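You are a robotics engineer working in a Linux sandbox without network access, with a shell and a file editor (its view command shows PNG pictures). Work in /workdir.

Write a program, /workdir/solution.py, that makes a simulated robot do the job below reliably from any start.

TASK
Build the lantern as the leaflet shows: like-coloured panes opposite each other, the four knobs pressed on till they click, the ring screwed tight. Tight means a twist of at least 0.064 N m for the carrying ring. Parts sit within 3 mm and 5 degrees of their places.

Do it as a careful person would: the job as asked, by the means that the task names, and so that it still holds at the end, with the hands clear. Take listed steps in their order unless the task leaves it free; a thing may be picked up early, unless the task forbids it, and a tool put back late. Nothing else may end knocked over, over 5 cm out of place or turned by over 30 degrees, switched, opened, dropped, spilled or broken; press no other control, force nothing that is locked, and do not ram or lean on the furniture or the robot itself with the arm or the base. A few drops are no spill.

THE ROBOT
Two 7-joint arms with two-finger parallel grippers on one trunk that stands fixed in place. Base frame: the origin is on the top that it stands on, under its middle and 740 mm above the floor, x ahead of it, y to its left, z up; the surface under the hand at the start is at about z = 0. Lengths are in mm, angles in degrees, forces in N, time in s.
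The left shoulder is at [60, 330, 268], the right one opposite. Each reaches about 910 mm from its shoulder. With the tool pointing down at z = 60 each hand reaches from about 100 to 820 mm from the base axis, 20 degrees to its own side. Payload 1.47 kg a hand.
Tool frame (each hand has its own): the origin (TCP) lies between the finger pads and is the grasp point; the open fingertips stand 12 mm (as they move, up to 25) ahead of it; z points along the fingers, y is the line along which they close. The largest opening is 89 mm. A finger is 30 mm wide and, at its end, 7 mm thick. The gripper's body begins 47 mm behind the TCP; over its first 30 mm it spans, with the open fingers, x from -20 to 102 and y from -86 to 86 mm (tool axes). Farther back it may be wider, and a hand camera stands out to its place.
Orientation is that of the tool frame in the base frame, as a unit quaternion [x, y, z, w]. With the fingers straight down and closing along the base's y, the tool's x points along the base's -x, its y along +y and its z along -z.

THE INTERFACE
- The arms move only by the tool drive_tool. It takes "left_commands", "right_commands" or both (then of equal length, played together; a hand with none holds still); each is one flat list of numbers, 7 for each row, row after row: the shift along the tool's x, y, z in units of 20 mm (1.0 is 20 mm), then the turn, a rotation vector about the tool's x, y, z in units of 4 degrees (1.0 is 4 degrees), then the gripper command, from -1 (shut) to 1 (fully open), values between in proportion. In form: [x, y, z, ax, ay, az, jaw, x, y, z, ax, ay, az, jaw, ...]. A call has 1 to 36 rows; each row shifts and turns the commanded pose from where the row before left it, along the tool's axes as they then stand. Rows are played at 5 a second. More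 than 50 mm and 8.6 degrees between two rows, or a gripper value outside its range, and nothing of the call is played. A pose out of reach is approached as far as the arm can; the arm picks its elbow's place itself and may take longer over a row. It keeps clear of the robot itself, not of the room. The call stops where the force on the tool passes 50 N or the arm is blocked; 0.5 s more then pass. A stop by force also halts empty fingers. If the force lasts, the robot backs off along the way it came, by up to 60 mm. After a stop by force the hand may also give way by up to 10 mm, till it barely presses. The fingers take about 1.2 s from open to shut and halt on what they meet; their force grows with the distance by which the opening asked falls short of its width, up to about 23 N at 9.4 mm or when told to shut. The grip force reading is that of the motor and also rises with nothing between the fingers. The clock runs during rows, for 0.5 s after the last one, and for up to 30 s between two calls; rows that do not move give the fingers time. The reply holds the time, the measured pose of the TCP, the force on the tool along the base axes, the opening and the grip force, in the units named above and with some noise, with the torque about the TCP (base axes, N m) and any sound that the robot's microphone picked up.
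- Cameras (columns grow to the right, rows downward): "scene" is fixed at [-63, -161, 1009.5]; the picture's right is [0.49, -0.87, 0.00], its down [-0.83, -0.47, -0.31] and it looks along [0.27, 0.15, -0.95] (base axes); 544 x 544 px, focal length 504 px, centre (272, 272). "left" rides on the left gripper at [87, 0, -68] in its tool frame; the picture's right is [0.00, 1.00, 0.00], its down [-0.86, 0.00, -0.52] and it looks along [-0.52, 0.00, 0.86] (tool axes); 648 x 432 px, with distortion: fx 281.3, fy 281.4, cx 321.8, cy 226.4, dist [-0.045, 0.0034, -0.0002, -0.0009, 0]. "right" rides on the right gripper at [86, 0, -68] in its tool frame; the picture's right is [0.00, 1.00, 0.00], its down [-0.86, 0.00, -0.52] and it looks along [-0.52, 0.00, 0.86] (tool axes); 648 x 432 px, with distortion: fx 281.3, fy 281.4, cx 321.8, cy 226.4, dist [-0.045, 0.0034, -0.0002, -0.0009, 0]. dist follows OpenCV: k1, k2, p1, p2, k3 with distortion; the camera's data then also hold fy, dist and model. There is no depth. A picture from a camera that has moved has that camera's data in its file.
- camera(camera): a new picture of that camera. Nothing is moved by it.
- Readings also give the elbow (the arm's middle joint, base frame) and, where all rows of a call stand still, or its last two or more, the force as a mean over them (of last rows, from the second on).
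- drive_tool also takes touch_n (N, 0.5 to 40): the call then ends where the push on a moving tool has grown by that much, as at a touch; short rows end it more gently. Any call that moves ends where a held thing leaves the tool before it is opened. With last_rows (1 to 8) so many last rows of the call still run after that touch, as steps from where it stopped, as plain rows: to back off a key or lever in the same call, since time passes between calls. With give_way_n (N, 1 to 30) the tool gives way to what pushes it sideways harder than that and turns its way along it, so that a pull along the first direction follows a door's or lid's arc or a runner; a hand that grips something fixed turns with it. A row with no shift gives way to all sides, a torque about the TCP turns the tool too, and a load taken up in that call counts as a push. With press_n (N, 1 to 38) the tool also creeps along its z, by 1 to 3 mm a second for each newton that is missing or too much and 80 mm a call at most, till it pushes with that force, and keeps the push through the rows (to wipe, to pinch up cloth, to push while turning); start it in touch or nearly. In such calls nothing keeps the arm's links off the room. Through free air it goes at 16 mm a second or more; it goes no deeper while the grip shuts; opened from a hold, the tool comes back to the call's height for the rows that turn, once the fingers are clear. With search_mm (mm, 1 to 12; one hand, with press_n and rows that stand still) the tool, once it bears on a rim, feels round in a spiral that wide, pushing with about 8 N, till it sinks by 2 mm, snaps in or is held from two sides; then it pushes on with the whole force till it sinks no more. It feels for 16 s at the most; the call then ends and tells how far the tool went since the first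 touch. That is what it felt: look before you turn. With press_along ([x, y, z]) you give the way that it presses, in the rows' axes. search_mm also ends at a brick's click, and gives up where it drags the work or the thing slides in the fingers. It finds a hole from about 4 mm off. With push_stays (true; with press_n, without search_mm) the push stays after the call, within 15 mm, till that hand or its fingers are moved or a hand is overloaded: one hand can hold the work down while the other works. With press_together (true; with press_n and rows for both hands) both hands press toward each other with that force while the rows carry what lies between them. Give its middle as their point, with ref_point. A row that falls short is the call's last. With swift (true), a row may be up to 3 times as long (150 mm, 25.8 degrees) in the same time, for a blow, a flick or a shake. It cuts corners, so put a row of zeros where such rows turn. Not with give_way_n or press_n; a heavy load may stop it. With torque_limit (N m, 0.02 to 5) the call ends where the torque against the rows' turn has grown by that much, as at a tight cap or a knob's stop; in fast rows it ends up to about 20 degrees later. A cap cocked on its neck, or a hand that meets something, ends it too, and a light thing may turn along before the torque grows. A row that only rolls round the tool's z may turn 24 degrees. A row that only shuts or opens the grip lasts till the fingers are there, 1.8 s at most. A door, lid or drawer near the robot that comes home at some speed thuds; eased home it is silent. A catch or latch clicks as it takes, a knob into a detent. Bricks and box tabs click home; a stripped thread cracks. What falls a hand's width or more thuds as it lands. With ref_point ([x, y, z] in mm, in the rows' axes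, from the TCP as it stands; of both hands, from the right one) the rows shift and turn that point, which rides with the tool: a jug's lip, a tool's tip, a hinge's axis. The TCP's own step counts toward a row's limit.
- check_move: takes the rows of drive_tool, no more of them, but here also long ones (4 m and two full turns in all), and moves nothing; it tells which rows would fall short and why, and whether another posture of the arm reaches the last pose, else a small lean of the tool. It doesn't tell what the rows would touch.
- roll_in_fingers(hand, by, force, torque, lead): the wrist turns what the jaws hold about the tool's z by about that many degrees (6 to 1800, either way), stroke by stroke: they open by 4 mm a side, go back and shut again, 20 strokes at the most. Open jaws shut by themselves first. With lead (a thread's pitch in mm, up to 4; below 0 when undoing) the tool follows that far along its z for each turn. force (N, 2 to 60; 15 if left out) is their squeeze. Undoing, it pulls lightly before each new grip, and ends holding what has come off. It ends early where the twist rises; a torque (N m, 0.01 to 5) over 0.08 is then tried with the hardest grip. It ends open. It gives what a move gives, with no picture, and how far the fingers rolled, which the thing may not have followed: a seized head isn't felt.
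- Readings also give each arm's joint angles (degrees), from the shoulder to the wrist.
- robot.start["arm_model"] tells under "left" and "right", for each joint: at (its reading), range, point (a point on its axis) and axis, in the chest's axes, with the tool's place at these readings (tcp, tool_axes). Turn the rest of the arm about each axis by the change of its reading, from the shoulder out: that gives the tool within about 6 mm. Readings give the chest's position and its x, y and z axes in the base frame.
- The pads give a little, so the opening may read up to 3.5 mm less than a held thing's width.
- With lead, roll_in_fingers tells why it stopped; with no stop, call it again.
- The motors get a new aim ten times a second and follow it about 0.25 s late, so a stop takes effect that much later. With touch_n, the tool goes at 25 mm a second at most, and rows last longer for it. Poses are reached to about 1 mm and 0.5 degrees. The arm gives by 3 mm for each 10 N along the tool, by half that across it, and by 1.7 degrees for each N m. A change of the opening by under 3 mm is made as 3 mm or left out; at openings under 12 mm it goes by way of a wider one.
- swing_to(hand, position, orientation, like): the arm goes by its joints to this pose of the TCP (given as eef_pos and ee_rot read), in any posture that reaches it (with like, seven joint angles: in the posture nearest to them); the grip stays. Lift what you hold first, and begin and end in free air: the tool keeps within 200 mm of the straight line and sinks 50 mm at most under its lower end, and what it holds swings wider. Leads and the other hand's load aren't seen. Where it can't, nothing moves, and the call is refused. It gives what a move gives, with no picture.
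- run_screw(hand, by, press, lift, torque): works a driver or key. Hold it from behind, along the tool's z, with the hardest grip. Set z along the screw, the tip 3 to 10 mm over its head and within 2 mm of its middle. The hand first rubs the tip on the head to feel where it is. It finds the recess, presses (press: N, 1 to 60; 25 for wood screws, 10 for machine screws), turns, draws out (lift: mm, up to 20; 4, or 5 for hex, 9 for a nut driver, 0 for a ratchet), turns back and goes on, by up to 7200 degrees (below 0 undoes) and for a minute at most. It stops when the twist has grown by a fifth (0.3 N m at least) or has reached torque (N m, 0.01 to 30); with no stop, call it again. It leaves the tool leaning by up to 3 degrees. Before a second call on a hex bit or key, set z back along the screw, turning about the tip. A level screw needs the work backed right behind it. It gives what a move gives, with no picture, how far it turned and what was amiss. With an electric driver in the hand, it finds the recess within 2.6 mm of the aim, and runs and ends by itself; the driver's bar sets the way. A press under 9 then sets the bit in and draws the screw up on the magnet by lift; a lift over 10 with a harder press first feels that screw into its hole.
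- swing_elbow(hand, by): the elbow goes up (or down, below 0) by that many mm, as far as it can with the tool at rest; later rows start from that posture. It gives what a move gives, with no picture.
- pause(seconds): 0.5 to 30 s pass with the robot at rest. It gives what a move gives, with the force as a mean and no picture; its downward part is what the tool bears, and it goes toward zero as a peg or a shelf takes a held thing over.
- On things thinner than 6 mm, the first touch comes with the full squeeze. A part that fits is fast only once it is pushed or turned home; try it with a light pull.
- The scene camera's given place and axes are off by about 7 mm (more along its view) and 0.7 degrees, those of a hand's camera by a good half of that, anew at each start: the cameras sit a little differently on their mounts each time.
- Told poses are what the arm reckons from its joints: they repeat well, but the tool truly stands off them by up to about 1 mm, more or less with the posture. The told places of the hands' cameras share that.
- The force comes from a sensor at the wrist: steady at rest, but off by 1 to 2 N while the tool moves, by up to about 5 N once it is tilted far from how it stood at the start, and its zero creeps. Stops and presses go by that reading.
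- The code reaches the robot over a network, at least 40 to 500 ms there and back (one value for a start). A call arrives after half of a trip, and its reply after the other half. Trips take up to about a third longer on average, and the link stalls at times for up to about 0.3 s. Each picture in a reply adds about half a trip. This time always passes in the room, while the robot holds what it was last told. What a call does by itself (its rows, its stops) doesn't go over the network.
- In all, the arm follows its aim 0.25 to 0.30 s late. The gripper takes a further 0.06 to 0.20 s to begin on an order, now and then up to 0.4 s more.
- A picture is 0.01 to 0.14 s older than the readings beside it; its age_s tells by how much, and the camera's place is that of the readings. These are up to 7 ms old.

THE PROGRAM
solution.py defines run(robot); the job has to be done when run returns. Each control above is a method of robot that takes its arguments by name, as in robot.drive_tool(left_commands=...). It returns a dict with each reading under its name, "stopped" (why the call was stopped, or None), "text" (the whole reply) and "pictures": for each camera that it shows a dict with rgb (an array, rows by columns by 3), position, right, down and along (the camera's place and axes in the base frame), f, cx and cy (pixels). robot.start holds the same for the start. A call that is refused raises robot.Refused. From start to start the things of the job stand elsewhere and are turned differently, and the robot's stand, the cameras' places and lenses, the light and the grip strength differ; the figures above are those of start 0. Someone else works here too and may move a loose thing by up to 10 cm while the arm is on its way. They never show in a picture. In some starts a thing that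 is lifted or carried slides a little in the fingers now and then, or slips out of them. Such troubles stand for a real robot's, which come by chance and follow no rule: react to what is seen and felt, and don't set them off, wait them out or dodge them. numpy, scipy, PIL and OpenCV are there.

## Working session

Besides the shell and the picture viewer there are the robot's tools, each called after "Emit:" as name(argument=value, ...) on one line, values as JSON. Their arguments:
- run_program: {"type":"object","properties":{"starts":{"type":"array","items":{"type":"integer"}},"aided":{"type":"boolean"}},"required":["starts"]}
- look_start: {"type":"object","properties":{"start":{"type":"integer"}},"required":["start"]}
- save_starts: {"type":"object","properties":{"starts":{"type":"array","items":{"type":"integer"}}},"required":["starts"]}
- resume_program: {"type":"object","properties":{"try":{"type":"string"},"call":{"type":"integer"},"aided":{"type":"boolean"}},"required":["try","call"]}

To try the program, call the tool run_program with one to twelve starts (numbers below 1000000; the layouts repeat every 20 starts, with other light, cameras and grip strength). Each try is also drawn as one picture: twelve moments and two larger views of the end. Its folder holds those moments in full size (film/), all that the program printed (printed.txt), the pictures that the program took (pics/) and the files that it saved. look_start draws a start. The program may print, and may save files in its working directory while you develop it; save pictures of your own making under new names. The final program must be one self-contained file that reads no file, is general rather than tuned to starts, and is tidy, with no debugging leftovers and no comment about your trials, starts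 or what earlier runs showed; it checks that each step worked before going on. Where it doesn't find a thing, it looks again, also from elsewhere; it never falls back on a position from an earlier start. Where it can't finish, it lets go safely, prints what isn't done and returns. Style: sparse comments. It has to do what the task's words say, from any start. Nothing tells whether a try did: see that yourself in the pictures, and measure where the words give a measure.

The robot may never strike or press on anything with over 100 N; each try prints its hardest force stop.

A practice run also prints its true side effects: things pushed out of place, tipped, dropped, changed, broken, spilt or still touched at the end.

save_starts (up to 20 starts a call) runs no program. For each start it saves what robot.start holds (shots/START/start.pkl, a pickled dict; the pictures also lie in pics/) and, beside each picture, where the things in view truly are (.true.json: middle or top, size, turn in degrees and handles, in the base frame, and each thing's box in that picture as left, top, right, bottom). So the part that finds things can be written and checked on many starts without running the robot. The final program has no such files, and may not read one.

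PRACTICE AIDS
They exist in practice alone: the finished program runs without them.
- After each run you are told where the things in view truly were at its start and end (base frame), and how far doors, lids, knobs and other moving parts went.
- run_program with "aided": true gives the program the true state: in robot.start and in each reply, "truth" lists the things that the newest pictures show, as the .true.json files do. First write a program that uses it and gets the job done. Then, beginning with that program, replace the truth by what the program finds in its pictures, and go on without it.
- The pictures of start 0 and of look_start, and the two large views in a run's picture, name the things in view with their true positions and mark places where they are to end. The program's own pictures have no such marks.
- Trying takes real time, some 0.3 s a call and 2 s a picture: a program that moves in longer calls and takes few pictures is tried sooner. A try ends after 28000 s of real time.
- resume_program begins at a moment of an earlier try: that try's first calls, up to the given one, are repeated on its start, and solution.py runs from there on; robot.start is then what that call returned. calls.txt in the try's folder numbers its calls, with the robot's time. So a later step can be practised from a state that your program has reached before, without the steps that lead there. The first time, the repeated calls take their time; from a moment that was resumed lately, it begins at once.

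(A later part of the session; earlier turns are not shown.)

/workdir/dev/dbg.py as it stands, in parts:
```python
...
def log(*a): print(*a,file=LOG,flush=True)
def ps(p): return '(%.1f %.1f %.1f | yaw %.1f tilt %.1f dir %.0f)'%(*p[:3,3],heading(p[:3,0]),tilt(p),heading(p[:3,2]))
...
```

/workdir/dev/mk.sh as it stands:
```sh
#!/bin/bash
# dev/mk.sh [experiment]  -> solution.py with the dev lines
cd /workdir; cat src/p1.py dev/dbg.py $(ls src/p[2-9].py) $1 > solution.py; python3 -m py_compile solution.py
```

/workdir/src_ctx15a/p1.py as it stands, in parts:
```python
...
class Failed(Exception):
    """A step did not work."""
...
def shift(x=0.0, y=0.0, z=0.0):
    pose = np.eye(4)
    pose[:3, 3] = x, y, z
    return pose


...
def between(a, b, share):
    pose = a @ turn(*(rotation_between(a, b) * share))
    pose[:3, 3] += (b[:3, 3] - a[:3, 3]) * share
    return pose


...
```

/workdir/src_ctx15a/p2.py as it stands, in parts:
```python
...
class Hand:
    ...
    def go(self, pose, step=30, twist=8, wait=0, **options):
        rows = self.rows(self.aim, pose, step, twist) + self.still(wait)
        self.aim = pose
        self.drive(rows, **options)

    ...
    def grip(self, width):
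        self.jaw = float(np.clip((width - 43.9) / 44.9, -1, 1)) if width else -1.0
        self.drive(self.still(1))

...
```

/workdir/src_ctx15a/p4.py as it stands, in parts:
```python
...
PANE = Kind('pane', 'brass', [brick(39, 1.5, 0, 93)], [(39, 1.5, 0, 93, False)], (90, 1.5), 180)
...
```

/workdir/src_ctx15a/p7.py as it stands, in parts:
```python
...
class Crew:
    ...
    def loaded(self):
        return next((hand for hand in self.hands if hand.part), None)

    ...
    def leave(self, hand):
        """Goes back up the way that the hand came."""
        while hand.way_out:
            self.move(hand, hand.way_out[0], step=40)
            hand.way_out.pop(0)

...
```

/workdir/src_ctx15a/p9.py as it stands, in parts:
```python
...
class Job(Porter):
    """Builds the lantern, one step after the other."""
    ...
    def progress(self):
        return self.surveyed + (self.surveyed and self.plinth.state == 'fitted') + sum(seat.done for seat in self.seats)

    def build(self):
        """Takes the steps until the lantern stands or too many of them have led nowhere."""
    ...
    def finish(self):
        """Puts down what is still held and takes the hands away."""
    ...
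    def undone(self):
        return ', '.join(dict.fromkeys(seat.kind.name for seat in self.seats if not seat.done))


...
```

```bash
cd /workdir; cut -c1-220 runs/029_start206/log.txt | head -120
```

```text
[('burner', True), ('post', True), ('post', True), ('post', True), ('post', True), ('pane', True), ('pane', True), ('pane', True), ('pane', False)]
STEP search pane @695
 route right cost 0.3 (376.8 3.4 207.2 | yaw 90.0 tilt 172.0 dir 90) [ 44.  -5.  -0. 126.   7.  54. -50.]
  698.9 r [375.8   3.2 206.7] e [-1.  -0.2 -0.5] F [ 0.1 -0.1 -0.7] Tz 0.01 op 88.7 
  pic 001_view
 route right cost 0.8 (338.8 -34.6 207.2 | yaw 180.0 tilt 172.0 dir 180) [  44.   -7.   -0.  125.    6.   67. -139.]
  702.5 r [338.3 -34.  207.8] e [-0.5  0.6  0.6] F [ 0.  -0.1 -0.4] Tz 0.0 op 88.7 
  pic 002_view
 route right cost 1.1 (414.7 -34.6 207.2 | yaw -0.0 tilt 172.0 dir -0) [ 42.  -5.   0. 126.  -7.  53.  46.]
  703.5 r [339.1 -35.  217.5] e [ 0.3 -0.4  0.3] F [ 0.  -0.2 -0.2] Tz 0.0 op 88.7 
  707.9 r [415.  -34.8 217.1] e [ 0.3 -0.2 -0.1] F [ 0.1 -0.3 -0.4] Tz 0.01 op 88.7 {'swing': [42.0, -5.0, 0.0, 126.0, -7.0, 53.0, 46.0]}
  709.0 r [414.6 -34.5 207.1] e [-0.1  0.1 -0.1] F [-0.2  0.1 -0.1] Tz 0.01 op 88.7 
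  pic 003_view
  found pane (477.6 1.1 9.8 | yaw -167.7 tilt 87.8 dir 102) matched 0.74
 route right cost 0.3 (466.6 46.6 106.9 | yaw -0.0 tilt 172.0 dir -0) [ 45.  13.  -0. 106.  -7.  56.  48.]
  717.2 r [467.   46.8 106.7] e [ 0.4  0.2 -0.2] F [-0.3  0.2 -0.2] Tz -0.01 op 88.7 
  pic 004_view
 route right cost 1.1 (468.0 48.0 106.9 | yaw -90.0 tilt 172.0 dir -90) [ 45.  22.  -0.  90.  -6.  74. 137.]
  720.9 r [467.8  47.8 107.5] e [-0.2 -0.2  0.6] F [-0.2 -0.1 -0.2] Tz 0.0 op 88.7 
  pic 005_view
  found pane (458.9 91.9 12.6 | yaw -167.6 tilt 92.2 dir -78) matched 0.71
  loose pane at [468.5  46.5  10.8] tilt 88 dir 102 TRUE d [ 0.5 -0.5 -0.2] tilt 88 yaw 12.0
STEP fetch pane @695
 route left cost 2.1 (468.6 46.0 53.1 | yaw -150.1 tilt 180.0 dir 30) [  35.    6.   -0.  111.    0.   63. -115.]
  735.5 r [468.4  48.5 211.7] e [ 0.4  0.5 -0.3] F [-0.4 -0.6 -0.5] Tz 0.02 op 88.7 
  741.9 r [ 249.8 -539.9  400.1] e [-0.2  0.1  0.1] F [ 0.1  0.  -0.2] Tz 0.01 op 88.7 {'swing': [-17.0, -38.0, -19.0, 120.0, -11.0, 97.0, -153.0]}
  743.7 l [468.8  44.3 221.2] e [ 0.2 -1.7 -1. ] F [-0.7 -1.1  0.4] Tz 0.0 op 88.7 {'swing': [35.0, 6.0, -0.0, 111.0, 0.0, 63.0, -115.0]}
  746.1 l [469.   45.7 221.9] e [ 0.4 -0.3 -0.3] F [-0.6 -1.   0.2] Tz 0.0 op 36.9 
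  748.0 l [469.   45.8  83.7] e [ 0.4 -0.2  0.6] F [-1.  -0.7  0. ] Tz 0.0 op 36.9 
  drag [468.5  46.5  10.8] (468.6 46.0 35.1 | yaw -150.1 tilt 180.0 dir 30) (468.6 76.0 35.1 | yaw -150.1 tilt 180.0 dir 30) (423.6 76.0 35.1 | yaw -150.1 tilt 180.0 dir 30) (423.6 76.0 35.1 | yaw -150.1 tilt 180.0 dir 3
  751.9 l [469.2  45.7  40.2] e [ 0.6 -0.3 17.1] F [-0.3 -0.5  1.6] Tz -0.01 op 36.9 {'touch_n': 3} stopped in row 17 (left hand): touch
  757.4 l [425.3  76.5  39.5] e [-43.9  30.8  -0.7] F [1.9 0.9 5.9] Tz 0.0 op 37.2 {'press_n': 5}
STEP search pane @757
 route left cost 0.3 (396.7 49.6 207.2 | yaw -135.0 tilt 172.0 dir -135) [  36.   -4.   -0.  124.    9.   62. -103.]
  759.3 l [421.2  76.4  73.2] e [-2.4  0.4 -1.9] F [-0.8 -0.8  0.1] Tz 0.0 op 36.9 
  760.7 l [421.6  75.7 219.8] e [-2.  -0.3 -2.4] F [-0.7 -0.3 -0.6] Tz -0.01 op 36.9 
  761.8 l [396.   49.5 217. ] e [-0.7 -0.1 -0.2] F [-0.4 -0.6  0.1] Tz -0.01 op 36.9 {'swing': [36.0, -4.0, -0.0, 124.0, 9.0, 62.0, -103.0]}
  763.5 l [396.5  49.1 216.8] e [-0.2 -0.5 -0.4] F [-0.6 -0.6  0. ] Tz 0.0 op 88.7 
  764.5 l [396.5  49.4 206.9] e [-0.2 -0.2 -0.3] F [-1.  -0.7  0.3] Tz 0.01 op 88.7 
  pic 006_view
 route left cost 1.0 (450.4 49.6 207.2 | yaw -45.0 tilt 172.0 dir -45) [ 35.  -3.  -0. 124.   2.  51. -11.]
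  768.1 l [450.8  49.9 207.7] e [0.4 0.3 0.5] F [-0.7 -0.6 -0.1] Tz 0.03 op 88.7 
  pic 007_view
 route left cost 2.0 (450.4 103.3 207.2 | yaw 45.0 tilt 172.0 dir 45) [ 34.  -4.   0. 124.  -9.  59.  83.]
  771.7 l [450.6 102.9 206.8] e [ 0.2 -0.4 -0.4] F [-0.7 -0.9 -0.1] Tz 0.0 op 88.7 
  pic 008_view
  found pane (453.1 21.7 14.3 | yaw 14.3 tilt 89.9 dir 104) matched 0.78
 route left cost 0.2 (440.7 65.8 109.7 | yaw 45.0 tilt 172.0 dir 45) [ 38.  -1.   0. 121.  -9.  59.  88.]
  778.9 l [440.8  65.6 109. ] e [ 0.1 -0.2 -0.7] F [-0.5 -0.9  0.2] Tz 0.0 op 88.7 
  pic 009_view
 route left cost 1.0 (440.7 67.8 109.7 | yaw -45.0 tilt 172.0 dir -45) [ 34.  -6.  -0. 128.   2.  50. -12.]
  782.5 l [440.6  67.8 109.5] e [-0.1  0.  -0.2] F [-0.6 -0.8  0. ] Tz 0.02 op 88.7 
  pic 010_view
  found pane (430.5 111.7 14.2 | yaw -165.7 tilt 90.1 dir -76) matched 0.79
  loose pane at [442.   66.7  14.1] tilt 90 dir 104 TRUE d [-1.  -0.3  0.1] tilt 90 yaw 14.0
STEP fetch pane @782
 route left cost 7.4 (442.2 66.2 29.9 | yaw -75.7 tilt 179.6 dir 178) [ 35.   0.  -0. 119.   0.  61. -41.]
  791.7 l [442.9  67.1  85.4] e [0.7 0.9 0.5] F [-0.8 -0.5  0.1] Tz 0.0 op 88.7 
  792.5 l [442.7  67.1  85.4] e [0.5 0.9 0.5] F [-0.7 -0.6  0.2] Tz 0.0 op 88.7 
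  793.5 l [442.1  67.1  65.4] e [-0.1  0.9 -0.2] F [-1.1 -0.5  0.3] Tz 0.0 op 88.7 
  796.1 l [442.5  66.7  27.8] e [0.3 0.5 0.6] F [-0.8 -0.5 -0.1] Tz 0.0 op 88.7 {'touch_n': 5}
  797.9 l [442.5  66.6  28.3] e [0.3 0.4 1.1] F [-1.  -0.4  2.4] Tz -0.03 op 78.1 
  798.7 l [442.5  66.6  28.3] e [0.3 0.4 1.1] F [-0.9 -0.4  2.5] Tz -0.01 op 78.1 
  800.3 l [442.4  66.6  50.7] e [0.2 0.4 0.4] F [-0.6 -0.4 -0.8] Tz 0.0 op 78.1 
  801.7 l [442.1  67.1  85. ] e [-0.1  0.9  0.1] F [-1.  -0.9 -1. ] Tz 0.0 op 78.1 
STEP hand_over left pane @802
  pic 011_cross_pane
  load pane [0.3 0.1 0.5] [ 0.4  0.1 -0.1] q 0.63
  held pane at [441.9  66.7  70.7] tilt 89 dir 104 TRUE d [-0.1 -0.3 -0.3] tilt 90 yaw 14.0
 route left cost -1.0 (419.6 11.3 238.9 | yaw 38.6 tilt 127.9 dir -88) [ 19. -19.  -2. 139.  61.  58.  36.]
  806.0 l [442.2  65.7 216.4] e [-0.  -0.5  0.8] F [-0.8 -0.6 -0.8] Tz 0.0 op 78.1 
  808.6 l [417.3  66.8 291.6] e [-0.4  0.3 -0.4] F [-0.9 -0.5 -1.3] Tz 0.11 op 78.1 {'swing': [19.0, -19.0, -2.0, 139.0, 61.0, 58.0, 36.0]}
  809.7 l [417.5  66.6 281.9] e [-0.2  0.1 -0.1] F [-0.8 -0.8 -0.7] Tz 0.1 op 78.1 
  811.8 l [419.2  11.4 238.9] e [-0.4  0.1 -0. ] F [-1.  -0.3 -1. ] Tz 0.13 op 78.1 
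  pic 012_offer_pane
  load pane [-0.5  0.1  0.4] [-0.2  0.1 -0.2] q 0.70
  held pane at [419.8  -0.9 229.8] tilt 52 dir -141 TRUE d [-0.2 -1.9 -0.2] tilt 52 yaw 155.0
 route right cost 3.0 (398.3 -17.3 250.8 | yaw 154.8 tilt 127.8 dir 38) [  31.  -46.   15.  158.   16.   15. -134.]
  815.1 r [364.1 -44.2 353.5] e [-0.1  0.1  0.7] F [-0.3  0.7 -1.1] Tz -0.08 op 88.7 {'swing': [31.0, -46.0, 15.0, 158.0, 16.0, 15.0, -134.0]}
  817.0 r [364.4 -44.1 352.8] e [ 0.2  0.2 -0. ] F [-0.5  0.7 -0.9] Tz -0.09 op 22.4 
  818.4 r [364.  -44.7 284.4] e [-0.2 -0.4 -0. ] F [-0.6  0.5 -0.7] Tz -0.09 op 22.4 
  819.3 r [364.  -44.8 284.6] e [-0.2 -0.5  0.2] F [-0.3  0.7 -0.8] Tz -0.08 op 22.4 
  820.3 r [376.1 -34.8 272.3] e [ 0.   0.  -0.4] F [-0.4  0.5 -0.9] Tz -0.08 op 22.4 
  822.7 r [398.2 -17.1 250.7] e [-0.1  0.2 -0.1] F [-0.4  0.3 -1.2] Tz -0.04 op 22.4 {'touch_n': 5}
  824.1 r [398.1 -16.9 250.7] e [-0.2  0.4 -0.1] F [-1.8  1.8 -1.1] Tz 0.02 op 3.2 
  824.9 r [398.1 -16.9 250.6] e [-0.2  0.4 -0.2] F [-2.1  2.  -1.1] Tz 0.0 op 3.2 
  826.3 l [419.5  11.1 239. ] e [-0.1 -0.   0.2] F [-0.8 -0.3 -0.1] Tz 0.1 op 88.7 
  827.7 l [418.9  31.2 253.6] e [-0.   0.4 -0.6] F [-1.1 -0.4 -0.3] Tz 0.13 op 88.7 
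  828.9 l [417.6  66.9 282.5] e [-0.1  0.4  0.5] F [-1.1 -0.5 -0.3] Tz 0.14 op 88.7 
STEP separate right @829
  829.7 l [417.3  66.7 292.2] e [-0.4  0.2  0.2] F [-0.8 -0.4 -0.3] Tz 0.09 op 88.7 
  834.2 l [249.6 540.  400.4] e [-0.4  0.   0.4] F [-0.9 -0.9  0.3] Tz 0.0 op 88.7 {'swing': [-17.0, -38.0, -19.0, 120.0, -11.0, 97.0, -153.0]}
  836.2 r [365.  -43.3 352.6] e [ 0.8  1.  -0.2] F [-0.5  0.8 -1.6] Tz -0.09 op 3.2 
STEP mount pane @834
 route right cost 0.6 (290.2 82.3 130.3 | yaw 180.0 tilt 179.6 dir 150) [  61.   -1.   -0.  110.    0.   71. -119.]
  839.2 r [290.3  82.9 278.1] e [ 0.1  0.6 -0.2] F [-0.4 -0.1 -1.1] Tz 0.01 op 3.2 {'swing': [61.0, -1.0, -0.0, 110.0, 0.0, 71.0, -119.0]}
  840.3 r [289.8  82.1 258.5] e [-0.4 -0.2  0.2] F [-0.1 -0.1 -1.3] Tz 0.01 op 3.2 
  pic 013_over_pane
  load pane [-0.2  0.  -0. ] [0. 0. 0.] q 1.00
  held pane at [290.4  82.1 224.5] tilt 0 dir -66 TRUE d [0.4 0.1 0.5] tilt 0 yaw -180.0
  lantern [ 1.6 -0.3  0.1] -0.1 matched 0.64 1
  841.4 r [292.4  81.8 258.2] e [ 0.9 -0.3 -0.1] F [-0.3 -0.2 -1.1] Tz 0.0 op 3.2 
  843.2 r [292.1  82.1 228.6] e [0.6 0.  0.3] F [-0.2 -0.1 -1.1] Tz 0.01 op 3.2 {'touch_n': 6}
  844.2 r [291.2  82.6 227.3] e [0.2 0.6 0. ] F [-0.5  0.  -0.9] Tz 0.01 op 3.2 {'touch_n': 6}
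  846.1 r [291.1  82.4 218.3] e [0.1 0.4 0. ] F [-0.1  0.4 -1.1] Tz 0.02 op 3.2 {'touch_n': 6}
  852.1 r [291.2  82.9 131.4] e [0.2 0.9 9.1] F [ 0.  -0.2 -0.4] Tz 0.02 op 3.2 {'touch_n': 6} stopped in row 27 (right hand): touch
  probe 0.0 0.0 short by 1.1 [0.3 0.  0.7]
  853.4 r [291.2  82.9 131.3] e [ 0.   0.  -0.1] F [-0.1 -0.2 -0.4] Tz 0.0 op 22.8 
  854.8 r [291.3  82.  156.3] e [ 0.  -0.7 -0.1] F [-0.1  0.  -0.5] Tz 0.0 op 22.8 
  856.4 r [290.5  81.3 258.2] e [-1.  -0.8 -0.1] F [ 0.1 -0.1 -0.5] Tz 0.01 op 22.8 
  pic 014_done_pane
  fitted pane at [292.1  82.3  96.5] tilt 0 dir 0 TRUE d [ 0.1 -0.7 -0.5] tilt 0 yaw 180.0
  verify [0.2 0.3 0.1] tilt 0.0 matched 0.95
  857.4 r [290.3  82.2 277.8] e [ 0.1 -0.1 -0.5] F [ 0.   0.1 -0.7] Tz 0.01 op 22.8 
  860.4 r [ 251.4 -539.3  400.1] e [1.4 0.7 0.1] F [ 0.2 -0.1 -0.6] Tz 0.01 op 22.8 {'swing': [-17.0, -38.0, -19.0, 120.0, -11.0, 97.0, -153.0]}
```

```bash
cd /workdir; for f in runs/02[1-8]_start*/log.txt; do grep -n -B2 "FAILED the .* slipp" $f | grep -v "^--" | awk -v f=$f '{a[NR%3]=$0} /FAILED/{print substr(f,6,12), $3, substr(a[(NR-1)%3],1,50), substr(a[(NR-1)%3],index(a[(NR-1)%3],"op "),40)}'; done | sort -k2,2 | cut -c1-130
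```

```text
021_start88/ knob 819-  892.3 l [ 265.4 -138.   277.6] e [0. 0. 0.]  op 0.0 {'swing': [68.0, 16.0, -0.0, 87.0
022_start104 knob 743-  883.9 r [243.2  19.4  59.8] e [0.3 0.8 0.6]  op 0.0  stopped in row 4 (right hand): t
022_start111 knob 780-  944.5 r [294.2 218.4  97. ] e [  -1.2    0.7 op 0.0  stopped in row 1 (right hand): t
022_start111 knob 823-  994.0 r [296.1 218.9 259.2] e [  0.7  -1.2 - op 0.0  heard: thud stopped in row 5 (ri
027_start143 knob 897-  1205.5 l [344.6 217.3 260.8] e [0. 0. 0.] F  op 0.0 {'swing': [-5.0, -5.0, 1.0, 141.0
027_start148 knob 641-  705.7 r [196.   60.2  89.4] e [ 0.  -0.3  0. op 0.0  stopped in row 3 (right hand): t
027_start155 knob 817-  953.4 r [215.3 106.2 230.7] e [  0.4   0.5 - op 0.0  heard: thud stopped in row 4 (ri
027_start159 knob 688-  815.8 l [166.3  30.   46.3] e [ 1.  -0.1 -0. op 0.0  stopped in row 5 (left hand): th
027_start159 knob 918-  1114.3 l [ 212.9 -244.9   59.7] e [ 0.1 -0.1 op 0.0  stopped in row 5 (left hand): th
027_start169 knob 934-  1301.8 r [229.2 180.2  49. ] e [ 0.1 -0.3  7 op 0.0 {'touch_n': 3} stopped in row 8 (
027_start177 knob 796-  975.1 r [216.4 117.  239.3] e [  0.2  -1.5 - op 0.0  heard: thud stopped in row 5 (ri
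028_start209 knob 908-  1082.1 r [270.8 200.1  86.2] e [-0.1  0.1  0 op 0.0  stopped in row 8 (right hand): t
028_start210 knob 852-  929.5 l [182.3 -81.  280.3] e [0. 0. 0.] F [ op 0.0 {'swing': [74.0, -10.0, 0.0, 119.
022_start100 pane 455-  475.6 l [290.3  99.1 254.8] e [ 0.9 -0.5 15. op 0.0 {'touch_n': 6} stopped in row 5 (
022_start113 pane 450-  476.8 r [ 370.5 -316.4  151.7] e [-0.2  0.4  op 0.0  stopped in row 4 (right hand): t
024_start120 pane 641-  713.4 r [ 317.9 -167.8  158.1] e [ 0.7 -0.   op 0.0  heard: thud
024_start120 pane 741-  850.0 l [ 317.1 -189.5  253. ] e [-0.5  0.3  op 0.0 
024_start123 pane 532-  793.3 l [360.2 -65.7 212.2] e [-0.4  0.1 -0. op 0.0 
024_start123 pane 627-  936.5 r [ 374.8 -214.9  157.9] e [-0.1 -0.3  op 0.0 
024_start134 pane 588-  708.6 l [ 315.  -197.4  261.5] e [-1.  -0.6  op 0.0 
024_start135 pane 461-  568.3 l [ 317.9 -205.5  205.7] e [-0.9  0.1  op 0.0 
024_start137 pane 443-  572.4 l [ 328.4 -161.   139.1] e [ 0.8 -0.4  op 0.0 
024_start139 pane 500-  689.8 l [362.1 -84.7 250. ] e [-0.5  0.  -1. op 0.0 
028_start205 pane 511-  640.7 l [326.1  -0.6 290.3] e [0. 0. 0.] F [ op 0.0 {'swing': [50.0, -16.0, -0.0, 125
028_start206 pane 505-  536.1 l [294.   70.7 253. ] e [  3.4 -12.5   op 0.0  heard: thud stopped in row 9 (le
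028_start206 pane 588-  665.8 r [367.9 -53.4 272.5] e [ 0.2 -0.4 -0. op 30.0  stopped in row 9 (right hand): 
021_start83/ plinth 126-  161.4 l [188.7 -72.  150.5] e [  0.8  -1.  - op 24.1  stopped in row 18 (left hand): 
021_start89/ plinth 114-  109.6 l [239.1  39.6  87.8] e [ 0.5 -0.8  0. op 0.0  stopped in row 1 (left hand): th
021_start89/ plinth 144-  139.8 l [239.5  41.7  88.1] e [-19.8  -0.4   op 0.0  stopped in row 1 (left hand): th
021_start89/ plinth 170-  167.9 l [239.   42.   82.4] e [ 0.9  0.1 -1. op 27.2  stopped in row 5 (left hand): t
021_start89/ plinth 201-  203.0 l [239.4  40.9  87.8] e [ 0.8 -1.2  0. op 25.2  stopped in row 1 (left hand): t
021_start89/ plinth 284-  287.4 r [259.4  43.3  87.8] e [0.1 1.2 1.2]  op 0.0  stopped in row 3 (right hand): t
021_start89/ plinth 313-  322.1 r [252.4  43.6  88.8] e [0.6 1.1 1.8]  op 14.4  stopped in row 2 (right hand): 
021_start89/ plinth 346-  360.9 r [261.1  46.2  84.7] e [ 1.8  4.1 26. op 18.9 {'touch_n': 9} stopped in row 5 
022_start102 plinth 142-  178.2 r [257.3 121.3  79.6] e [-2.7  3.4  2. op 0.0  stopped in row 3 (right hand): t
022_start102 plinth 171-  213.4 r [258.8 119.7  79.8] e [-0.6  1.7  2. op 26.1  stopped in row 3 (right hand): 
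022_start104 plinth 127-  155.6 r [275.5 157.   79.7] e [-18.2   4.8   op 0.0  stopped in row 4 (right hand): t
022_start106 plinth 128-  123.6 l [277.8 119.7  79.7] e [-0.1 -0.7  2. op 0.0  head pan, tilt: [12.9, 59.8] sto
022_start106 plinth 159-  160.3 l [291.8 122.4  78.6] e [ 1.4 -2.7  2. op 0.0  head pan, tilt: [12.9, 59.8] sto
022_start117 plinth 117-  134.9 l [300.3 -31.5  80.3] e [ 2.7 -4.7  3. op 0.0  stopped in row 7 (left hand): th
023_start117 plinth 118-  140.0 l [297.4 -27.2  76.3] e [-0.4 -0.5 -0. op 0.0  stopped in row 11 (left hand): t
023_start21/ plinth 127-  152.0 r [293.  139.   79.8] e [3.3 1.2 3. ]  op 0.0  stopped in row 9 (right hand): t
024_start120 plinth 118-  140.6 l [291.5  56.1  78.2] e [ 0.1  0.3 18. op 0.0 {'touch_n': 9} stopped in row 1 (
024_start134 plinth 115-  144.9 l [167.   64.   80.5] e [-0.2 -1.6  2. op 18.5  stopped in row 2 (left hand): t
024_start139 plinth 125-  173.2 r [239.4 170.   79.3] e [-20.2   4.8   op 0.0  stopped in row 5 (right hand): t
027_start159 plinth 159-  194.6 r [302.3 157.8  80.2] e [1.  1.4 3. ]  op 20.0  stopped in row 7 (right hand): 
027_start166 plinth 156-  183.1 l [274.9 116.7  79.3] e [-4.3 -2.8  2. op 0.0  head pan, tilt: [11.1, 60.1] sto
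028_start206 plinth 162-  176.1 r [293.3 127.9  80.6] e [ 2.5  2.4 22. op 0.0 {'touch_n': 9} stopped in row 2 (
023_start18/ post 182-  213.4 l [405.6 368.9 167.8] e [4.5 3.5 3.9]  op 0.0  stopped in row 5 (left hand): th
024_start120 post 242-  279.8 l [348.6 319.2 183.6] e [ 0.1 -0.3  0. op 0.0 
024_start120 post 378-  472.4 l [343.1 322.7 220. ] e [-0.1 -0.1 -0. op 0.0 
024_start123 post 364-  531.1 l [385.4 292.2 232.6] e [ 0.9 -0.2 -0. op 0.0 
024_start125 post 177-  192.8 r [339.6 133.6 270.8] e [-0.2 -0.9 -0. op 0.0 
024_start134 post 209-  266.3 l [331.1 210.8 263.1] e [ 0.8 -0.8 -0. op 0.0 
024_start134 post 342-  441.7 r [335.6 142.5 261.9] e [-0.2 -0.2 -0. op 0.0 
024_start137 post 176-  208.8 l [339.1 163.8 227. ] e [-0.7 -0.3  0. op 0.0 
024_start137 post 276-  350.3 r [351.5 277.3 188. ] e [0.1 0.3 0. ]  op 0.0 
024_start138 post 238-  263.2 l [380.8 315.1 260.2] e [-0.  -0.7 -0. op 0.0 
024_start139 post 299-  425.1 l [391.6 299.7 286.3] e [ 0.7  0.1 -0. op 0.0 
027_start177 post 383-  442.3 l [351.6 324.9 180.7] e [-0.3  0.5  0. op 0.0  stopped in row 4 (left hand): th
021_start83/ ring 888-  1296.5 r [448.7 106.4 275.2] e [ 0.4 -0.6 -3 op 0.0  stopped in row 5 (right hand): t
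027_start155 ring 1116-  1341.5 r [296.3 122.8  57.2] e [-0.5  0.5 - op 1.2  stopped in row 4 (right hand): t
027_start166 ring 847-  1031.0 l [301.1 -10.1 187.9] e [-0.1 -0.2 96 op 0.0  head pan, tilt: [11.1, 60.1] hea
021_start81/ roof 453-  454.0 l [288.2 176.5 293.6] e [ -2.2  41.  - op 0.0  heard: thud stopped in row 7 (le
```

```bash
cd /workdir; cat > dev/e_recover.py <<'EOF'

class Trial(Job):
    def drop(self, hand):
        log('DROP', hand.part.kind.name, ps(hand.pose @ hand.held))
        self.left[hand.part.kind] -= 1
        hand.grip(hand.opening + 7)
        hand.grip(0)

    def wants(self, part, chance):
        return self.left.get(part.kind, 0) > 0 and self.rng.random() < chance

    def pick(self, part, routes, bound_for=None):
        Job.pick(self, part, routes, bound_for)
        hand = self.loaded()
        if bound_for and self.wants(part, 0.45):
            if self.rng.random() < 0.4:
                hand.go(between(hand.aim, hand.way_out[0], self.rng.uniform(0, 0.5)))
            else:
                self.leave(hand)
                hand.go(shift(*(self.plinth.pose - hand.aim)[:2, 3] * self.rng.uniform(0.05, 0.9), 0) @ hand.aim)
                hand.way_out = []
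            self.drop(hand)

    def lower(self, hand, goal, fit):
        if self.wants(hand.part, 0.4):
            hand.go(shift(*self.rng.uniform(-18, 18, 2), self.rng.uniform(0, 25)) @ hand.aim)
            self.drop(hand)
        Job.lower(self, hand, goal, fit)

    def next_step(self):
        self.count = self.count + 1 if self.progress() == self.seen[0] and self.left == self.seen[1] else 0
        self.seen = self.progress(), dict(self.left)
        if self.count > 22:
            raise Failed('experiment cut')
        return Job.next_step(self)

def run(robot):
    job = Trial(robot)
    job.rng = np.random.default_rng(int(abs(robot.start['pictures']['scene']['position'][0]) * 1000))
    job.left, job.count, job.seen = {PANE: 5}, 0, (0, 0)
    job.seats = job.seats[:9]
    try:
        job.build()
    except Failed as error:
        print(f'Not done: {job.undone()} ({error}).')
    job.finish()
EOF
bash dev/mk.sh dev/e_recover.py; rm -rf runs/027_start*/*.pkl; df -h /workdir | tail -1
```

```text
/dev/vda        252G  8.5G   73G  11% /
```

Emit:
run_program(starts=[181,183,185,188,190,192,195,197], aided=true)

```text
start 181: the program ran to its end; ended at 837 s after 526 calls; force stops 0; side effects: none; picture: runs/030_start181/film.png
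truly, at the start (base frame, mm): lantern plinth middle [226.0, 157.0, 34.0], turned 46.0 degrees; copper oil burner middle [398.0, 159.0, 28.0], turned -170.0 degrees; grooved post middle [393.0, 470.0, 78.0], turned -89.0 degrees; red jali pane middle [372.0, -14.0, 63.0], turned 1.0 degrees; grooved post middle [394.0, 420.0, 78.0], turned -89.0 degrees; green jali pane middle [374.0, -114.0, 63.0], turned 1.0 degrees; grooved post middle [395.0, 370.0, 78.0], turned -89.0 degrees; red jali pane middle [373.0, -64.0, 63.0], turned 1.0 degrees; grooved post middle [396.0, 320.0, 78.0], turned -89.0 degrees; green jali pane middle [375.0, -164.0, 63.0], turned 1.0 degrees; domed lantern roof middle [274.0, 398.0, 53.0], turned -89.0 degrees; acorn knob middle [285.0, -111.0, 20.0], turned 146.0 degrees; acorn knob middle [249.0, -13.0, 20.0], turned 153.0 degrees; acorn knob middle [303.0, 14.0, 20.0], turned -160.0 degrees; acorn knob middle [298.0, -226.0, 8.0], turned -47.0 degrees; carrying ring middle [339.0, 303.0, 18.0], turned -147.0 degrees
truly, at the end (base frame, mm): lantern plinth middle [289.0, 138.0, 34.0], turned 90.0 degrees; copper oil burner middle [289.0, 137.0, 66.0], turned -170.0 degrees; grooved post middle [331.0, 181.0, 96.0], turned -90.0 degrees; red jali pane middle [288.0, 94.0, 97.0], turned 0.0 degrees; grooved post middle [246.0, 94.0, 96.0], turned -180.0 degrees; green jali pane middle [246.0, 138.0, 97.0], turned 91.0 degrees; grooved post middle [332.0, 95.0, 96.0], turned -90.0 degrees; red jali pane middle [289.0, 181.0, 97.0], turned -180.0 degrees; grooved post middle [245.0, 181.0, 96.0], turned -90.0 degrees; green jali pane middle [331.0, 138.0, 97.0], turned -90.0 degrees; domed lantern roof middle [274.0, 398.0, 53.0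], turned -89.0 degrees; acorn knob middle [285.0, -110.0, 20.0], turned 146.0 degrees; acorn knob middle [169.0, -21.0, 8.0], turned 103.0 degrees; acorn knob middle [412.0, 239.0, 20.0], turned 103.0 degrees; acorn knob middle [298.0, -226.0, 8.0], turned -47.0 degrees; carrying ring middle [339.0, 303.0, 18.0], turned -147.0 degrees

start 183: the program ran to its end; ended at 1398 s after 823 calls; force stops 0; side effects: ln pane3 was dropped, not set down; ln pane0 was dropped, not set down; ln pane2 was dropped, not set down; picture: runs/030_start183/film.png
truly, at the start (base frame, mm): lantern plinth middle [194.0, -71.0, 31.0], turned -177.0 degrees; copper oil burner middle [341.0, 179.0, 28.0], turned 150.0 degrees; grooved post middle [401.0, 416.0, 78.0], turned -90.0 degrees; red jali pane middle [371.0, -72.0, 62.0], turned 0.0 degrees; grooved post middle [401.0, 366.0, 78.0], turned -90.0 degrees; green jali pane middle [372.0, -172.0, 62.0], turned 0.0 degrees; grooved post middle [401.0, 316.0, 78.0], turned -90.0 degrees; red jali pane middle [371.0, -122.0, 62.0], turned 0.0 degrees; grooved post middle [401.0, 266.0, 78.0], turned -90.0 degrees; green jali pane middle [372.0, -222.0, 62.0], turned 0.0 degrees; domed lantern roof middle [281.0, 346.0, 53.0], turned -90.0 degrees; acorn knob middle [305.0, -236.0, 20.0], turned -100.0 degrees; acorn knob middle [195.0, 147.0, 8.0], turned 88.0 degrees; acorn knob middle [406.0, -250.0, 20.0], turned -94.0 degrees; acorn knob middle [188.0, 116.0, 8.0], turned 122.0 degrees; carrying ring middle [434.0, 115.0, 18.0], turned 74.0 degrees
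truly, at the end (base frame, mm): lantern plinth middle [334.0, 56.0, 34.0], turned -179.0 degrees; copper oil burner middle [335.0, 56.0, 66.0], turned 134.0 degrees; grooved post middle [376.0, 100.0, 96.0], turned -179.0 degrees; red jali pane middle [290.0, 55.0, 97.0], turned 91.0 degrees; grooved post middle [291.0, 12.0, 96.0], turned -179.0 degrees; green jali pane middle [333.0, 99.0, 97.0], turned -179.0 degrees; grooved post middle [290.0, 98.0, 96.0], turned -89.0 degrees; red jali pane middle [448.0, 38.0, 15.0], turned 85.0 degrees; grooved post middle [378.0, 14.0, 96.0], turned -89.0 degrees; green jali pane middle [335.0, 13.0, 97.0], turned -179.0 degrees; domed lantern roof middle [281.0, 346.0, 53.0], turned -90.0 degrees; acorn knob middle [306.0, -236.0, 20.0], turned -100.0 degrees; acorn knob middle [169.0, 101.0, 8.0], turned 125.0 degrees; acorn knob middle [406.0, -250.0, 20.0], turned -94.0 degrees; acorn knob middle [248.0, 219.0, 20.0], turned 88.0 degrees; carrying ring middle [408.0, 180.0, 18.0], turned 90.0 degrees
Not done: pane (no pane can be taken).

start 185: the program ran to its end; ended at 1566 s after 802 calls; force stops 0; side effects: none; picture: runs/030_start185/film.png
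truly, at the start (base frame, mm): lantern plinth middle [238.0, -8.0, 34.0], turned -89.0 degrees; copper oil burner middle [421.0, 190.0, 19.0], turned -82.0 degrees; grooved post middle [340.0, 315.0, 78.0], turned -89.0 degrees; red jali pane middle [323.0, -169.0, 63.0], turned 1.0 degrees; grooved post middle [342.0, 265.0, 78.0], turned -89.0 degrees; green jali pane middle [325.0, -269.0, 63.0], turned 1.0 degrees; grooved post middle [343.0, 215.0, 78.0], turned -89.0 degrees; red jali pane middle [324.0, -219.0, 63.0], turned 1.0 degrees; grooved post middle [344.0, 165.0, 78.0], turned -89.0 degrees; green jali pane middle [326.0, -319.0, 63.0], turned 1.0 degrees; domed lantern roof middle [222.0, 242.0, 53.0], turned -89.0 degrees; acorn knob middle [184.0, -99.0, 20.0], turned 117.0 degrees; acorn knob middle [218.0, 96.0, 20.0], turned -102.0 degrees; acorn knob middle [249.0, -141.0, 20.0], turned 119.0 degrees; acorn knob middle [267.0, -355.0, 20.0], turned -136.0 degrees; carrying ring middle [282.0, 118.0, 18.0], turned 133.0 degrees
truly, at the end (base frame, mm): lantern plinth middle [318.0, -15.0, 34.0], turned -88.0 degrees; copper oil burner middle [318.0, -14.0, 66.0], turned -46.0 degrees; grooved post middle [274.0, 26.0, 96.0], turned -178.0 degrees; red jali pane middle [316.0, -231.0, 34.0], turned 2.0 degrees; grooved post middle [276.0, -60.0, 96.0], turned -178.0 degrees; green jali pane middle [317.0, 28.0, 97.0], turned -178.0 degrees; grooved post middle [360.0, 29.0, 96.0], turned -88.0 degrees; red jali pane middle [275.0, -17.0, 97.0], turned 92.0 degrees; grooved post middle [362.0, -57.0, 96.0], turned -89.0 degrees; green jali pane middle [319.0, -59.0, 97.0], turned 2.0 degrees; domed lantern roof middle [222.0, 242.0,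 53.0], turned -89.0 degrees; acorn knob middle [449.0, -259.0, 8.0], turned -169.0 degrees; acorn knob middle [218.0, 96.0, 20.0], turned -102.0 degrees; acorn knob middle [249.0, -141.0, 20.0], turned 119.0 degrees; acorn knob middle [267.0, -355.0, 20.0], turned -136.0 degrees; carrying ring middle [282.0, 118.0, 18.0], turned 133.0 degrees
Not done: pane (experiment cut).

start 188: the program ran to its end; ended at 1729 s after 957 calls; force stops 0; side effects: ln pane2 was dropped, not set down; ln pane0 was dropped, not set down; ln pane1 was dropped, not set down; picture: runs/030_start188/film.png
truly, at the start (base frame, mm): lantern plinth middle [221.0, -78.0, 34.0], turned -55.0 degrees; copper oil burner middle [421.0, 44.0, 19.0], turned -67.0 degrees; grooved post middle [342.0, 268.0, 78.0], turned -89.0 degrees; red jali pane middle [322.0, -216.0, 63.0], turned 1.0 degrees; grooved post middle [343.0, 218.0, 78.0], turned -89.0 degrees; green jali pane middle [324.0, -316.0, 63.0], turned 1.0 degrees; grooved post middle [344.0, 168.0, 78.0], turned -89.0 degrees; red jali pane middle [323.0, -266.0, 63.0], turned 1.0 degrees; grooved post middle [345.0, 118.0, 78.0], turned -89.0 degrees; green jali pane middle [325.0, -366.0, 63.0], turned 1.0 degrees; domed lantern roof middle [224.0, 196.0, 53.0], turned -89.0 degrees; acorn knob middle [184.0, -237.0, 20.0], turned 35.0 degrees; acorn knob middle [204.0, -293.0, 20.0], turned 76.0 degrees; acorn knob middle [255.0, -209.0, 20.0], turned -76.0 degrees; acorn knob middle [362.0, -402.0, 20.0], turned 139.0 degrees; carrying ring middle [404.0, -76.0, 13.0], turned 108.0 degrees
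truly, at the end (base frame, mm): lantern plinth middle [278.0, -53.0, 34.0], turned -89.0 degrees; copper oil burner middle [278.0, -53.0, 66.0], turned -132.0 degrees; grooved post middle [234.0, -10.0, 96.0], turned -89.0 degrees; red jali pane middle [321.0, -52.0, 97.0], turned -89.0 degrees; grooved post middle [236.0, -97.0, 96.0], turned -89.0 degrees; green jali pane middle [279.0, -96.0, 97.0], turned -178.0 degrees; grooved post middle [320.0, -9.0, 96.0], turned -88.0 degrees; red jali pane middle [235.0, -54.0, 97.0], turned -88.0 degrees; grooved post middle [322.0, -95.0, 96.0], turned -89.0 degrees; green jali pane middle [277.0, -10.0, 97.0], turned 1.0 degrees; domed lantern roof middle [224.0, 196.0, 53.0], turned -89.0 degrees; acorn knob middle [184.0, -236.0, 20.0], turned 35.0 degrees; acorn knob middle [204.0, -293.0, 20.0], turned 76.0 degrees; acorn knob middle [256.0, -209.0, 20.0], turned -76.0 degrees; acorn knob middle [362.0, -402.0, 20.0], turned 138.0 degrees; carrying ring middle [268.0, 80.0, 18.0], turned 134.0 degrees

start 190: the program ran to its end; ended at 1260 s after 674 calls; force stops 0; side effects: none; picture: runs/030_start190/film.png
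truly, at the start (base frame, mm): lantern plinth middle [196.0, 47.0, 32.0], turned -13.0 degrees; copper oil burner middle [355.0, 123.0, 28.0], turned -112.0 degrees; grooved post middle [401.0, 416.0, 78.0], turned -90.0 degrees; red jali pane middle [371.0, -67.0, 63.0], turned 0.0 degrees; grooved post middle [401.0, 366.0, 78.0], turned -90.0 degrees; green jali pane middle [371.0, -167.0, 63.0], turned 0.0 degrees; grooved post middle [401.0, 316.0, 78.0], turned -90.0 degrees; red jali pane middle [371.0, -117.0, 63.0], turned 0.0 degrees; grooved post middle [401.0, 266.0, 78.0], turned -90.0 degrees; green jali pane middle [371.0, -217.0, 63.0], turned 0.0 degrees; domed lantern roof middle [281.0, 346.0, 53.0], turned -90.0 degrees; acorn knob middle [279.0, -98.0, 20.0], turned -39.0 degrees; acorn knob middle [231.0, -98.0, 20.0], turned 178.0 degrees; acorn knob middle [192.0, -123.0, 8.0], turned 61.0 degrees; acorn knob middle [271.0, -130.0, 20.0], turned 115.0 degrees; carrying ring middle [343.0, 217.0, 18.0], turned -62.0 degrees
truly, at the end (base frame, mm): lantern plinth middle [303.0, 46.0, 34.0], turned 0.0 degrees; copper oil burner middle [302.0, 45.0, 66.0], turned 138.0 degrees; grooved post middle [260.0, 3.0, 96.0], turned 180.0 degrees; red jali pane middle [302.0, 89.0, 97.0], turned 0.0 degrees; grooved post middle [345.0, 2.0, 96.0], turned 180.0 degrees; green jali pane middle [260.0, 45.0, 97.0], turned 90.0 degrees; grooved post middle [260.0, 89.0, 96.0], turned -90.0 degrees; red jali pane middle [302.0, 2.0, 97.0], turned -180.0 degrees; grooved post middle [346.0, 88.0, 96.0], turned -90.0 degrees; green jali pane middle [346.0, 45.0, 97.0], turned 90.0 degrees; domed lantern roof middle [281.0, 346.0, 53.0], turned -90.0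 degrees; acorn knob middle [410.0, 180.0, 20.0], turned 102.0 degrees; acorn knob middle [250.0, 180.0, 20.0], turned 103.0 degrees; acorn knob middle [192.0, -123.0, 8.0], turned 61.0 degrees; acorn knob middle [271.0, -130.0, 20.0], turned 115.0 degrees; carrying ring middle [343.0, 217.0, 18.0], turned -62.0 degrees

start 192: the program ran to its end; ended at 797 s after 489 calls; force stops 0; side effects: none; picture: runs/030_start192/film.png
truly, at the start (base frame, mm): lantern plinth middle [296.0, 64.0, 34.0], turned -170.0 degrees; copper oil burner middle [417.0, 97.0, 28.0], turned -3.0 degrees; grooved post middle [401.0, 416.0, 78.0], turned -90.0 degrees; red jali pane middle [371.0, -67.0, 63.0], turned 0.0 degrees; grooved post middle [401.0, 366.0, 78.0], turned -90.0 degrees; green jali pane middle [371.0, -167.0, 63.0], turned 0.0 degrees; grooved post middle [401.0, 316.0, 78.0], turned -90.0 degrees; red jali pane middle [371.0, -117.0, 63.0], turned 0.0 degrees; grooved post middle [401.0, 266.0, 78.0], turned -90.0 degrees; green jali pane middle [371.0, -217.0, 63.0], turned 0.0 degrees; domed lantern roof middle [281.0, 346.0, 53.0], turned -90.0 degrees; acorn knob middle [442.0, -258.0, 20.0], turned -160.0 degrees; acorn knob middle [225.0, -61.0, 20.0], turned -153.0 degrees; acorn knob middle [380.0, -259.0, 20.0], turned -118.0 degrees; carrying ring middle [457.0, -133.0, 14.0], turned 40.0 degrees; jali lantern leaflet middle [578.0, 221.0, 133.0], turned -87.0 degrees
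truly, at the end (base frame, mm): lantern plinth middle [292.0, 87.0, 34.0], turned -180.0 degrees; copper oil burner middle [292.0, 86.0, 66.0], turned -45.0 degrees; grooved post middle [248.0, 129.0, 96.0], turned 0.0 degrees; red jali pane middle [248.0, 86.0, 97.0], turned -90.0 degrees; grooved post middle [249.0, 43.0, 96.0], turned -180.0 degrees; green jali pane middle [292.0, 43.0, 97.0], turned 1.0 degrees; grooved post middle [334.0, 130.0, 96.0], turned -90.0 degrees; red jali pane middle [334.0, 87.0, 97.0], turned -90.0 degrees; grooved post middle [335.0, 44.0, 96.0], turned -90.0 degrees; green jali pane middle [291.0, 129.0, 97.0], turned 0.0 degrees; domed lantern roof middle [281.0, 346.0, 53.0], turned -90.0 degrees; acorn knob middle [442.0, -258.0, 20.0], turned -160.0 degrees; carrying ring middle [457.0, -133.0, 14.0], turned 39.0 degrees

start 195: the program ran to its end; ended at 864 s after 540 calls; force stops 0; side effects: none; picture: runs/030_start195/film.png
truly, at the start (base frame, mm): lantern plinth middle [241.0, -4.0, 34.0], turned -90.0 degrees; copper oil burner middle [434.0, -80.0, 18.0], turned 111.0 degrees; grooved post middle [351.0, 316.0, 78.0], turned -90.0 degrees; red jali pane middle [321.0, -167.0, 63.0], turned 0.0 degrees; grooved post middle [351.0, 266.0, 78.0], turned -90.0 degrees; green jali pane middle [321.0, -267.0, 63.0], turned 0.0 degrees; grooved post middle [351.0, 216.0, 78.0], turned -90.0 degrees; red jali pane middle [321.0, -217.0, 63.0], turned 0.0 degrees; grooved post middle [351.0, 166.0, 78.0], turned -90.0 degrees; green jali pane middle [321.0, -317.0, 63.0], turned 0.0 degrees; domed lantern roof middle [231.0, 246.0, 53.0], turned -90.0 degrees; acorn knob middle [168.0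, -154.0, 20.0], turned -147.0 degrees; acorn knob middle [223.0, 101.0, 20.0], turned -145.0 degrees; acorn knob middle [173.0, -352.0, 20.0], turned -60.0 degrees; acorn knob middle [202.0, -264.0, 20.0], turned 88.0 degrees; carrying ring middle [410.0, -148.0, 13.0], turned 139.0 degrees
truly, at the end (base frame, mm): lantern plinth middle [281.0, -24.0, 34.0], turned -90.0 degrees; copper oil burner middle [280.0, -24.0, 66.0], turned -86.0 degrees; grooved post middle [238.0, 19.0, 96.0], turned 180.0 degrees; red jali pane middle [237.0, -24.0, 97.0], turned 90.0 degrees; grooved post middle [237.0, -67.0, 96.0], turned -90.0 degrees; green jali pane middle [281.0, 19.0, 97.0], turned 0.0 degrees; grooved post middle [324.0, 19.0, 96.0], turned -90.0 degrees; red jali pane middle [324.0, -24.0, 97.0], turned 91.0 degrees; grooved post middle [324.0, -67.0, 96.0], turned -90.0 degrees; green jali pane middle [281.0, -67.0, 97.0], turned -180.0 degrees; domed lantern roof middle [231.0, 246.0, 53.0], turned -90.0 degrees; acorn knob middle [271.0, 137.0, 20.0], turned -41.0 degrees; acorn knob middle [223.0, 101.0, 20.0], turned -145.0 degrees; acorn knob middle [173.0, -352.0, 20.0], turned -60.0 degrees; acorn knob middle [202.0, -264.0, 20.0], turned 88.0 degrees; carrying ring middle [347.0, 100.0, 18.0], turned 180.0 degrees

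start 197: the program ran to its end; ended at 991 s after 866 calls; force stops 0; side effects: none; picture: runs/030_start197/film.png
truly, at the start (base frame, mm): lantern plinth middle [182.0, 49.0, 34.0], turned 57.0 degrees; copper oil burner middle [338.0, 117.0, 28.0], turned 153.0 degrees; grooved post middle [352.0, 325.0, 78.0], turned -89.0 degrees; red jali pane middle [327.0, -159.0, 63.0], turned 1.0 degrees; grooved post middle [353.0, 275.0, 78.0], turned -89.0 degrees; green jali pane middle [328.0, -259.0, 63.0], turned 1.0 degrees; grooved post middle [353.0, 225.0, 78.0], turned -89.0 degrees; red jali pane middle [327.0, -209.0, 63.0], turned 1.0 degrees; grooved post middle [354.0, 175.0, 78.0], turned -89.0 degrees; green jali pane middle [328.0, -309.0, 63.0], turned 1.0 degrees; domed lantern roof middle [233.0, 254.0, 53.0], turned -89.0 degrees; acorn knob middle [176.0, -153.0, 20.0], turned -103.0 degrees; acorn knob middle [276.0, -339.0, 20.0], turned 175.0 degrees; acorn knob middle [191.0, -68.0, 20.0], turned -120.0 degrees; acorn knob middle [392.0, -337.0, 20.0], turned -167.0 degrees; carrying ring middle [406.0, 194.0, 15.0], turned -104.0 degrees
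truly, at the end (base frame, mm): lantern plinth middle [296.0, -35.0, 34.0], turned 91.0 degrees; copper oil burner middle [297.0, -36.0, 66.0], turned 135.0 degrees; grooved post middle [254.0, -79.0, 96.0], turned -179.0 degrees; red jali pane middle [418.0, 23.0, 11.0], turned 175.0 degrees; grooved post middle [340.0, -78.0, 96.0], turned -89.0 degrees; green jali pane middle [328.0, -258.0, 63.0], turned 1.0 degrees; grooved post middle [253.0, 7.0, 96.0], turned -89.0 degrees; red jali pane middle [327.0, -214.0, 62.0], turned 1.0 degrees; grooved post middle [339.0, 8.0, 96.0], turned -89.0 degrees; green jali pane middle [328.0, -308.0, 63.0], turned 1.0 degrees; domed lantern roof middle [233.0, 254.0, 53.0], turned -89.0 degrees; acorn knob middle [176.0, -153.0, 20.0], turned -103.0 degrees; acorn knob middle [276.0, -339.0, 20.0], turned 175.0 degrees; acorn knob middle [268.0, 139.0, 20.0], turned 103.0 degrees; acorn knob middle [392.0, -337.0, 20.0], turned -167.0 degrees; carrying ring middle [406.0, 194.0, 15.0], turned -104.0 degrees
Not done: pane (experiment cut).
```

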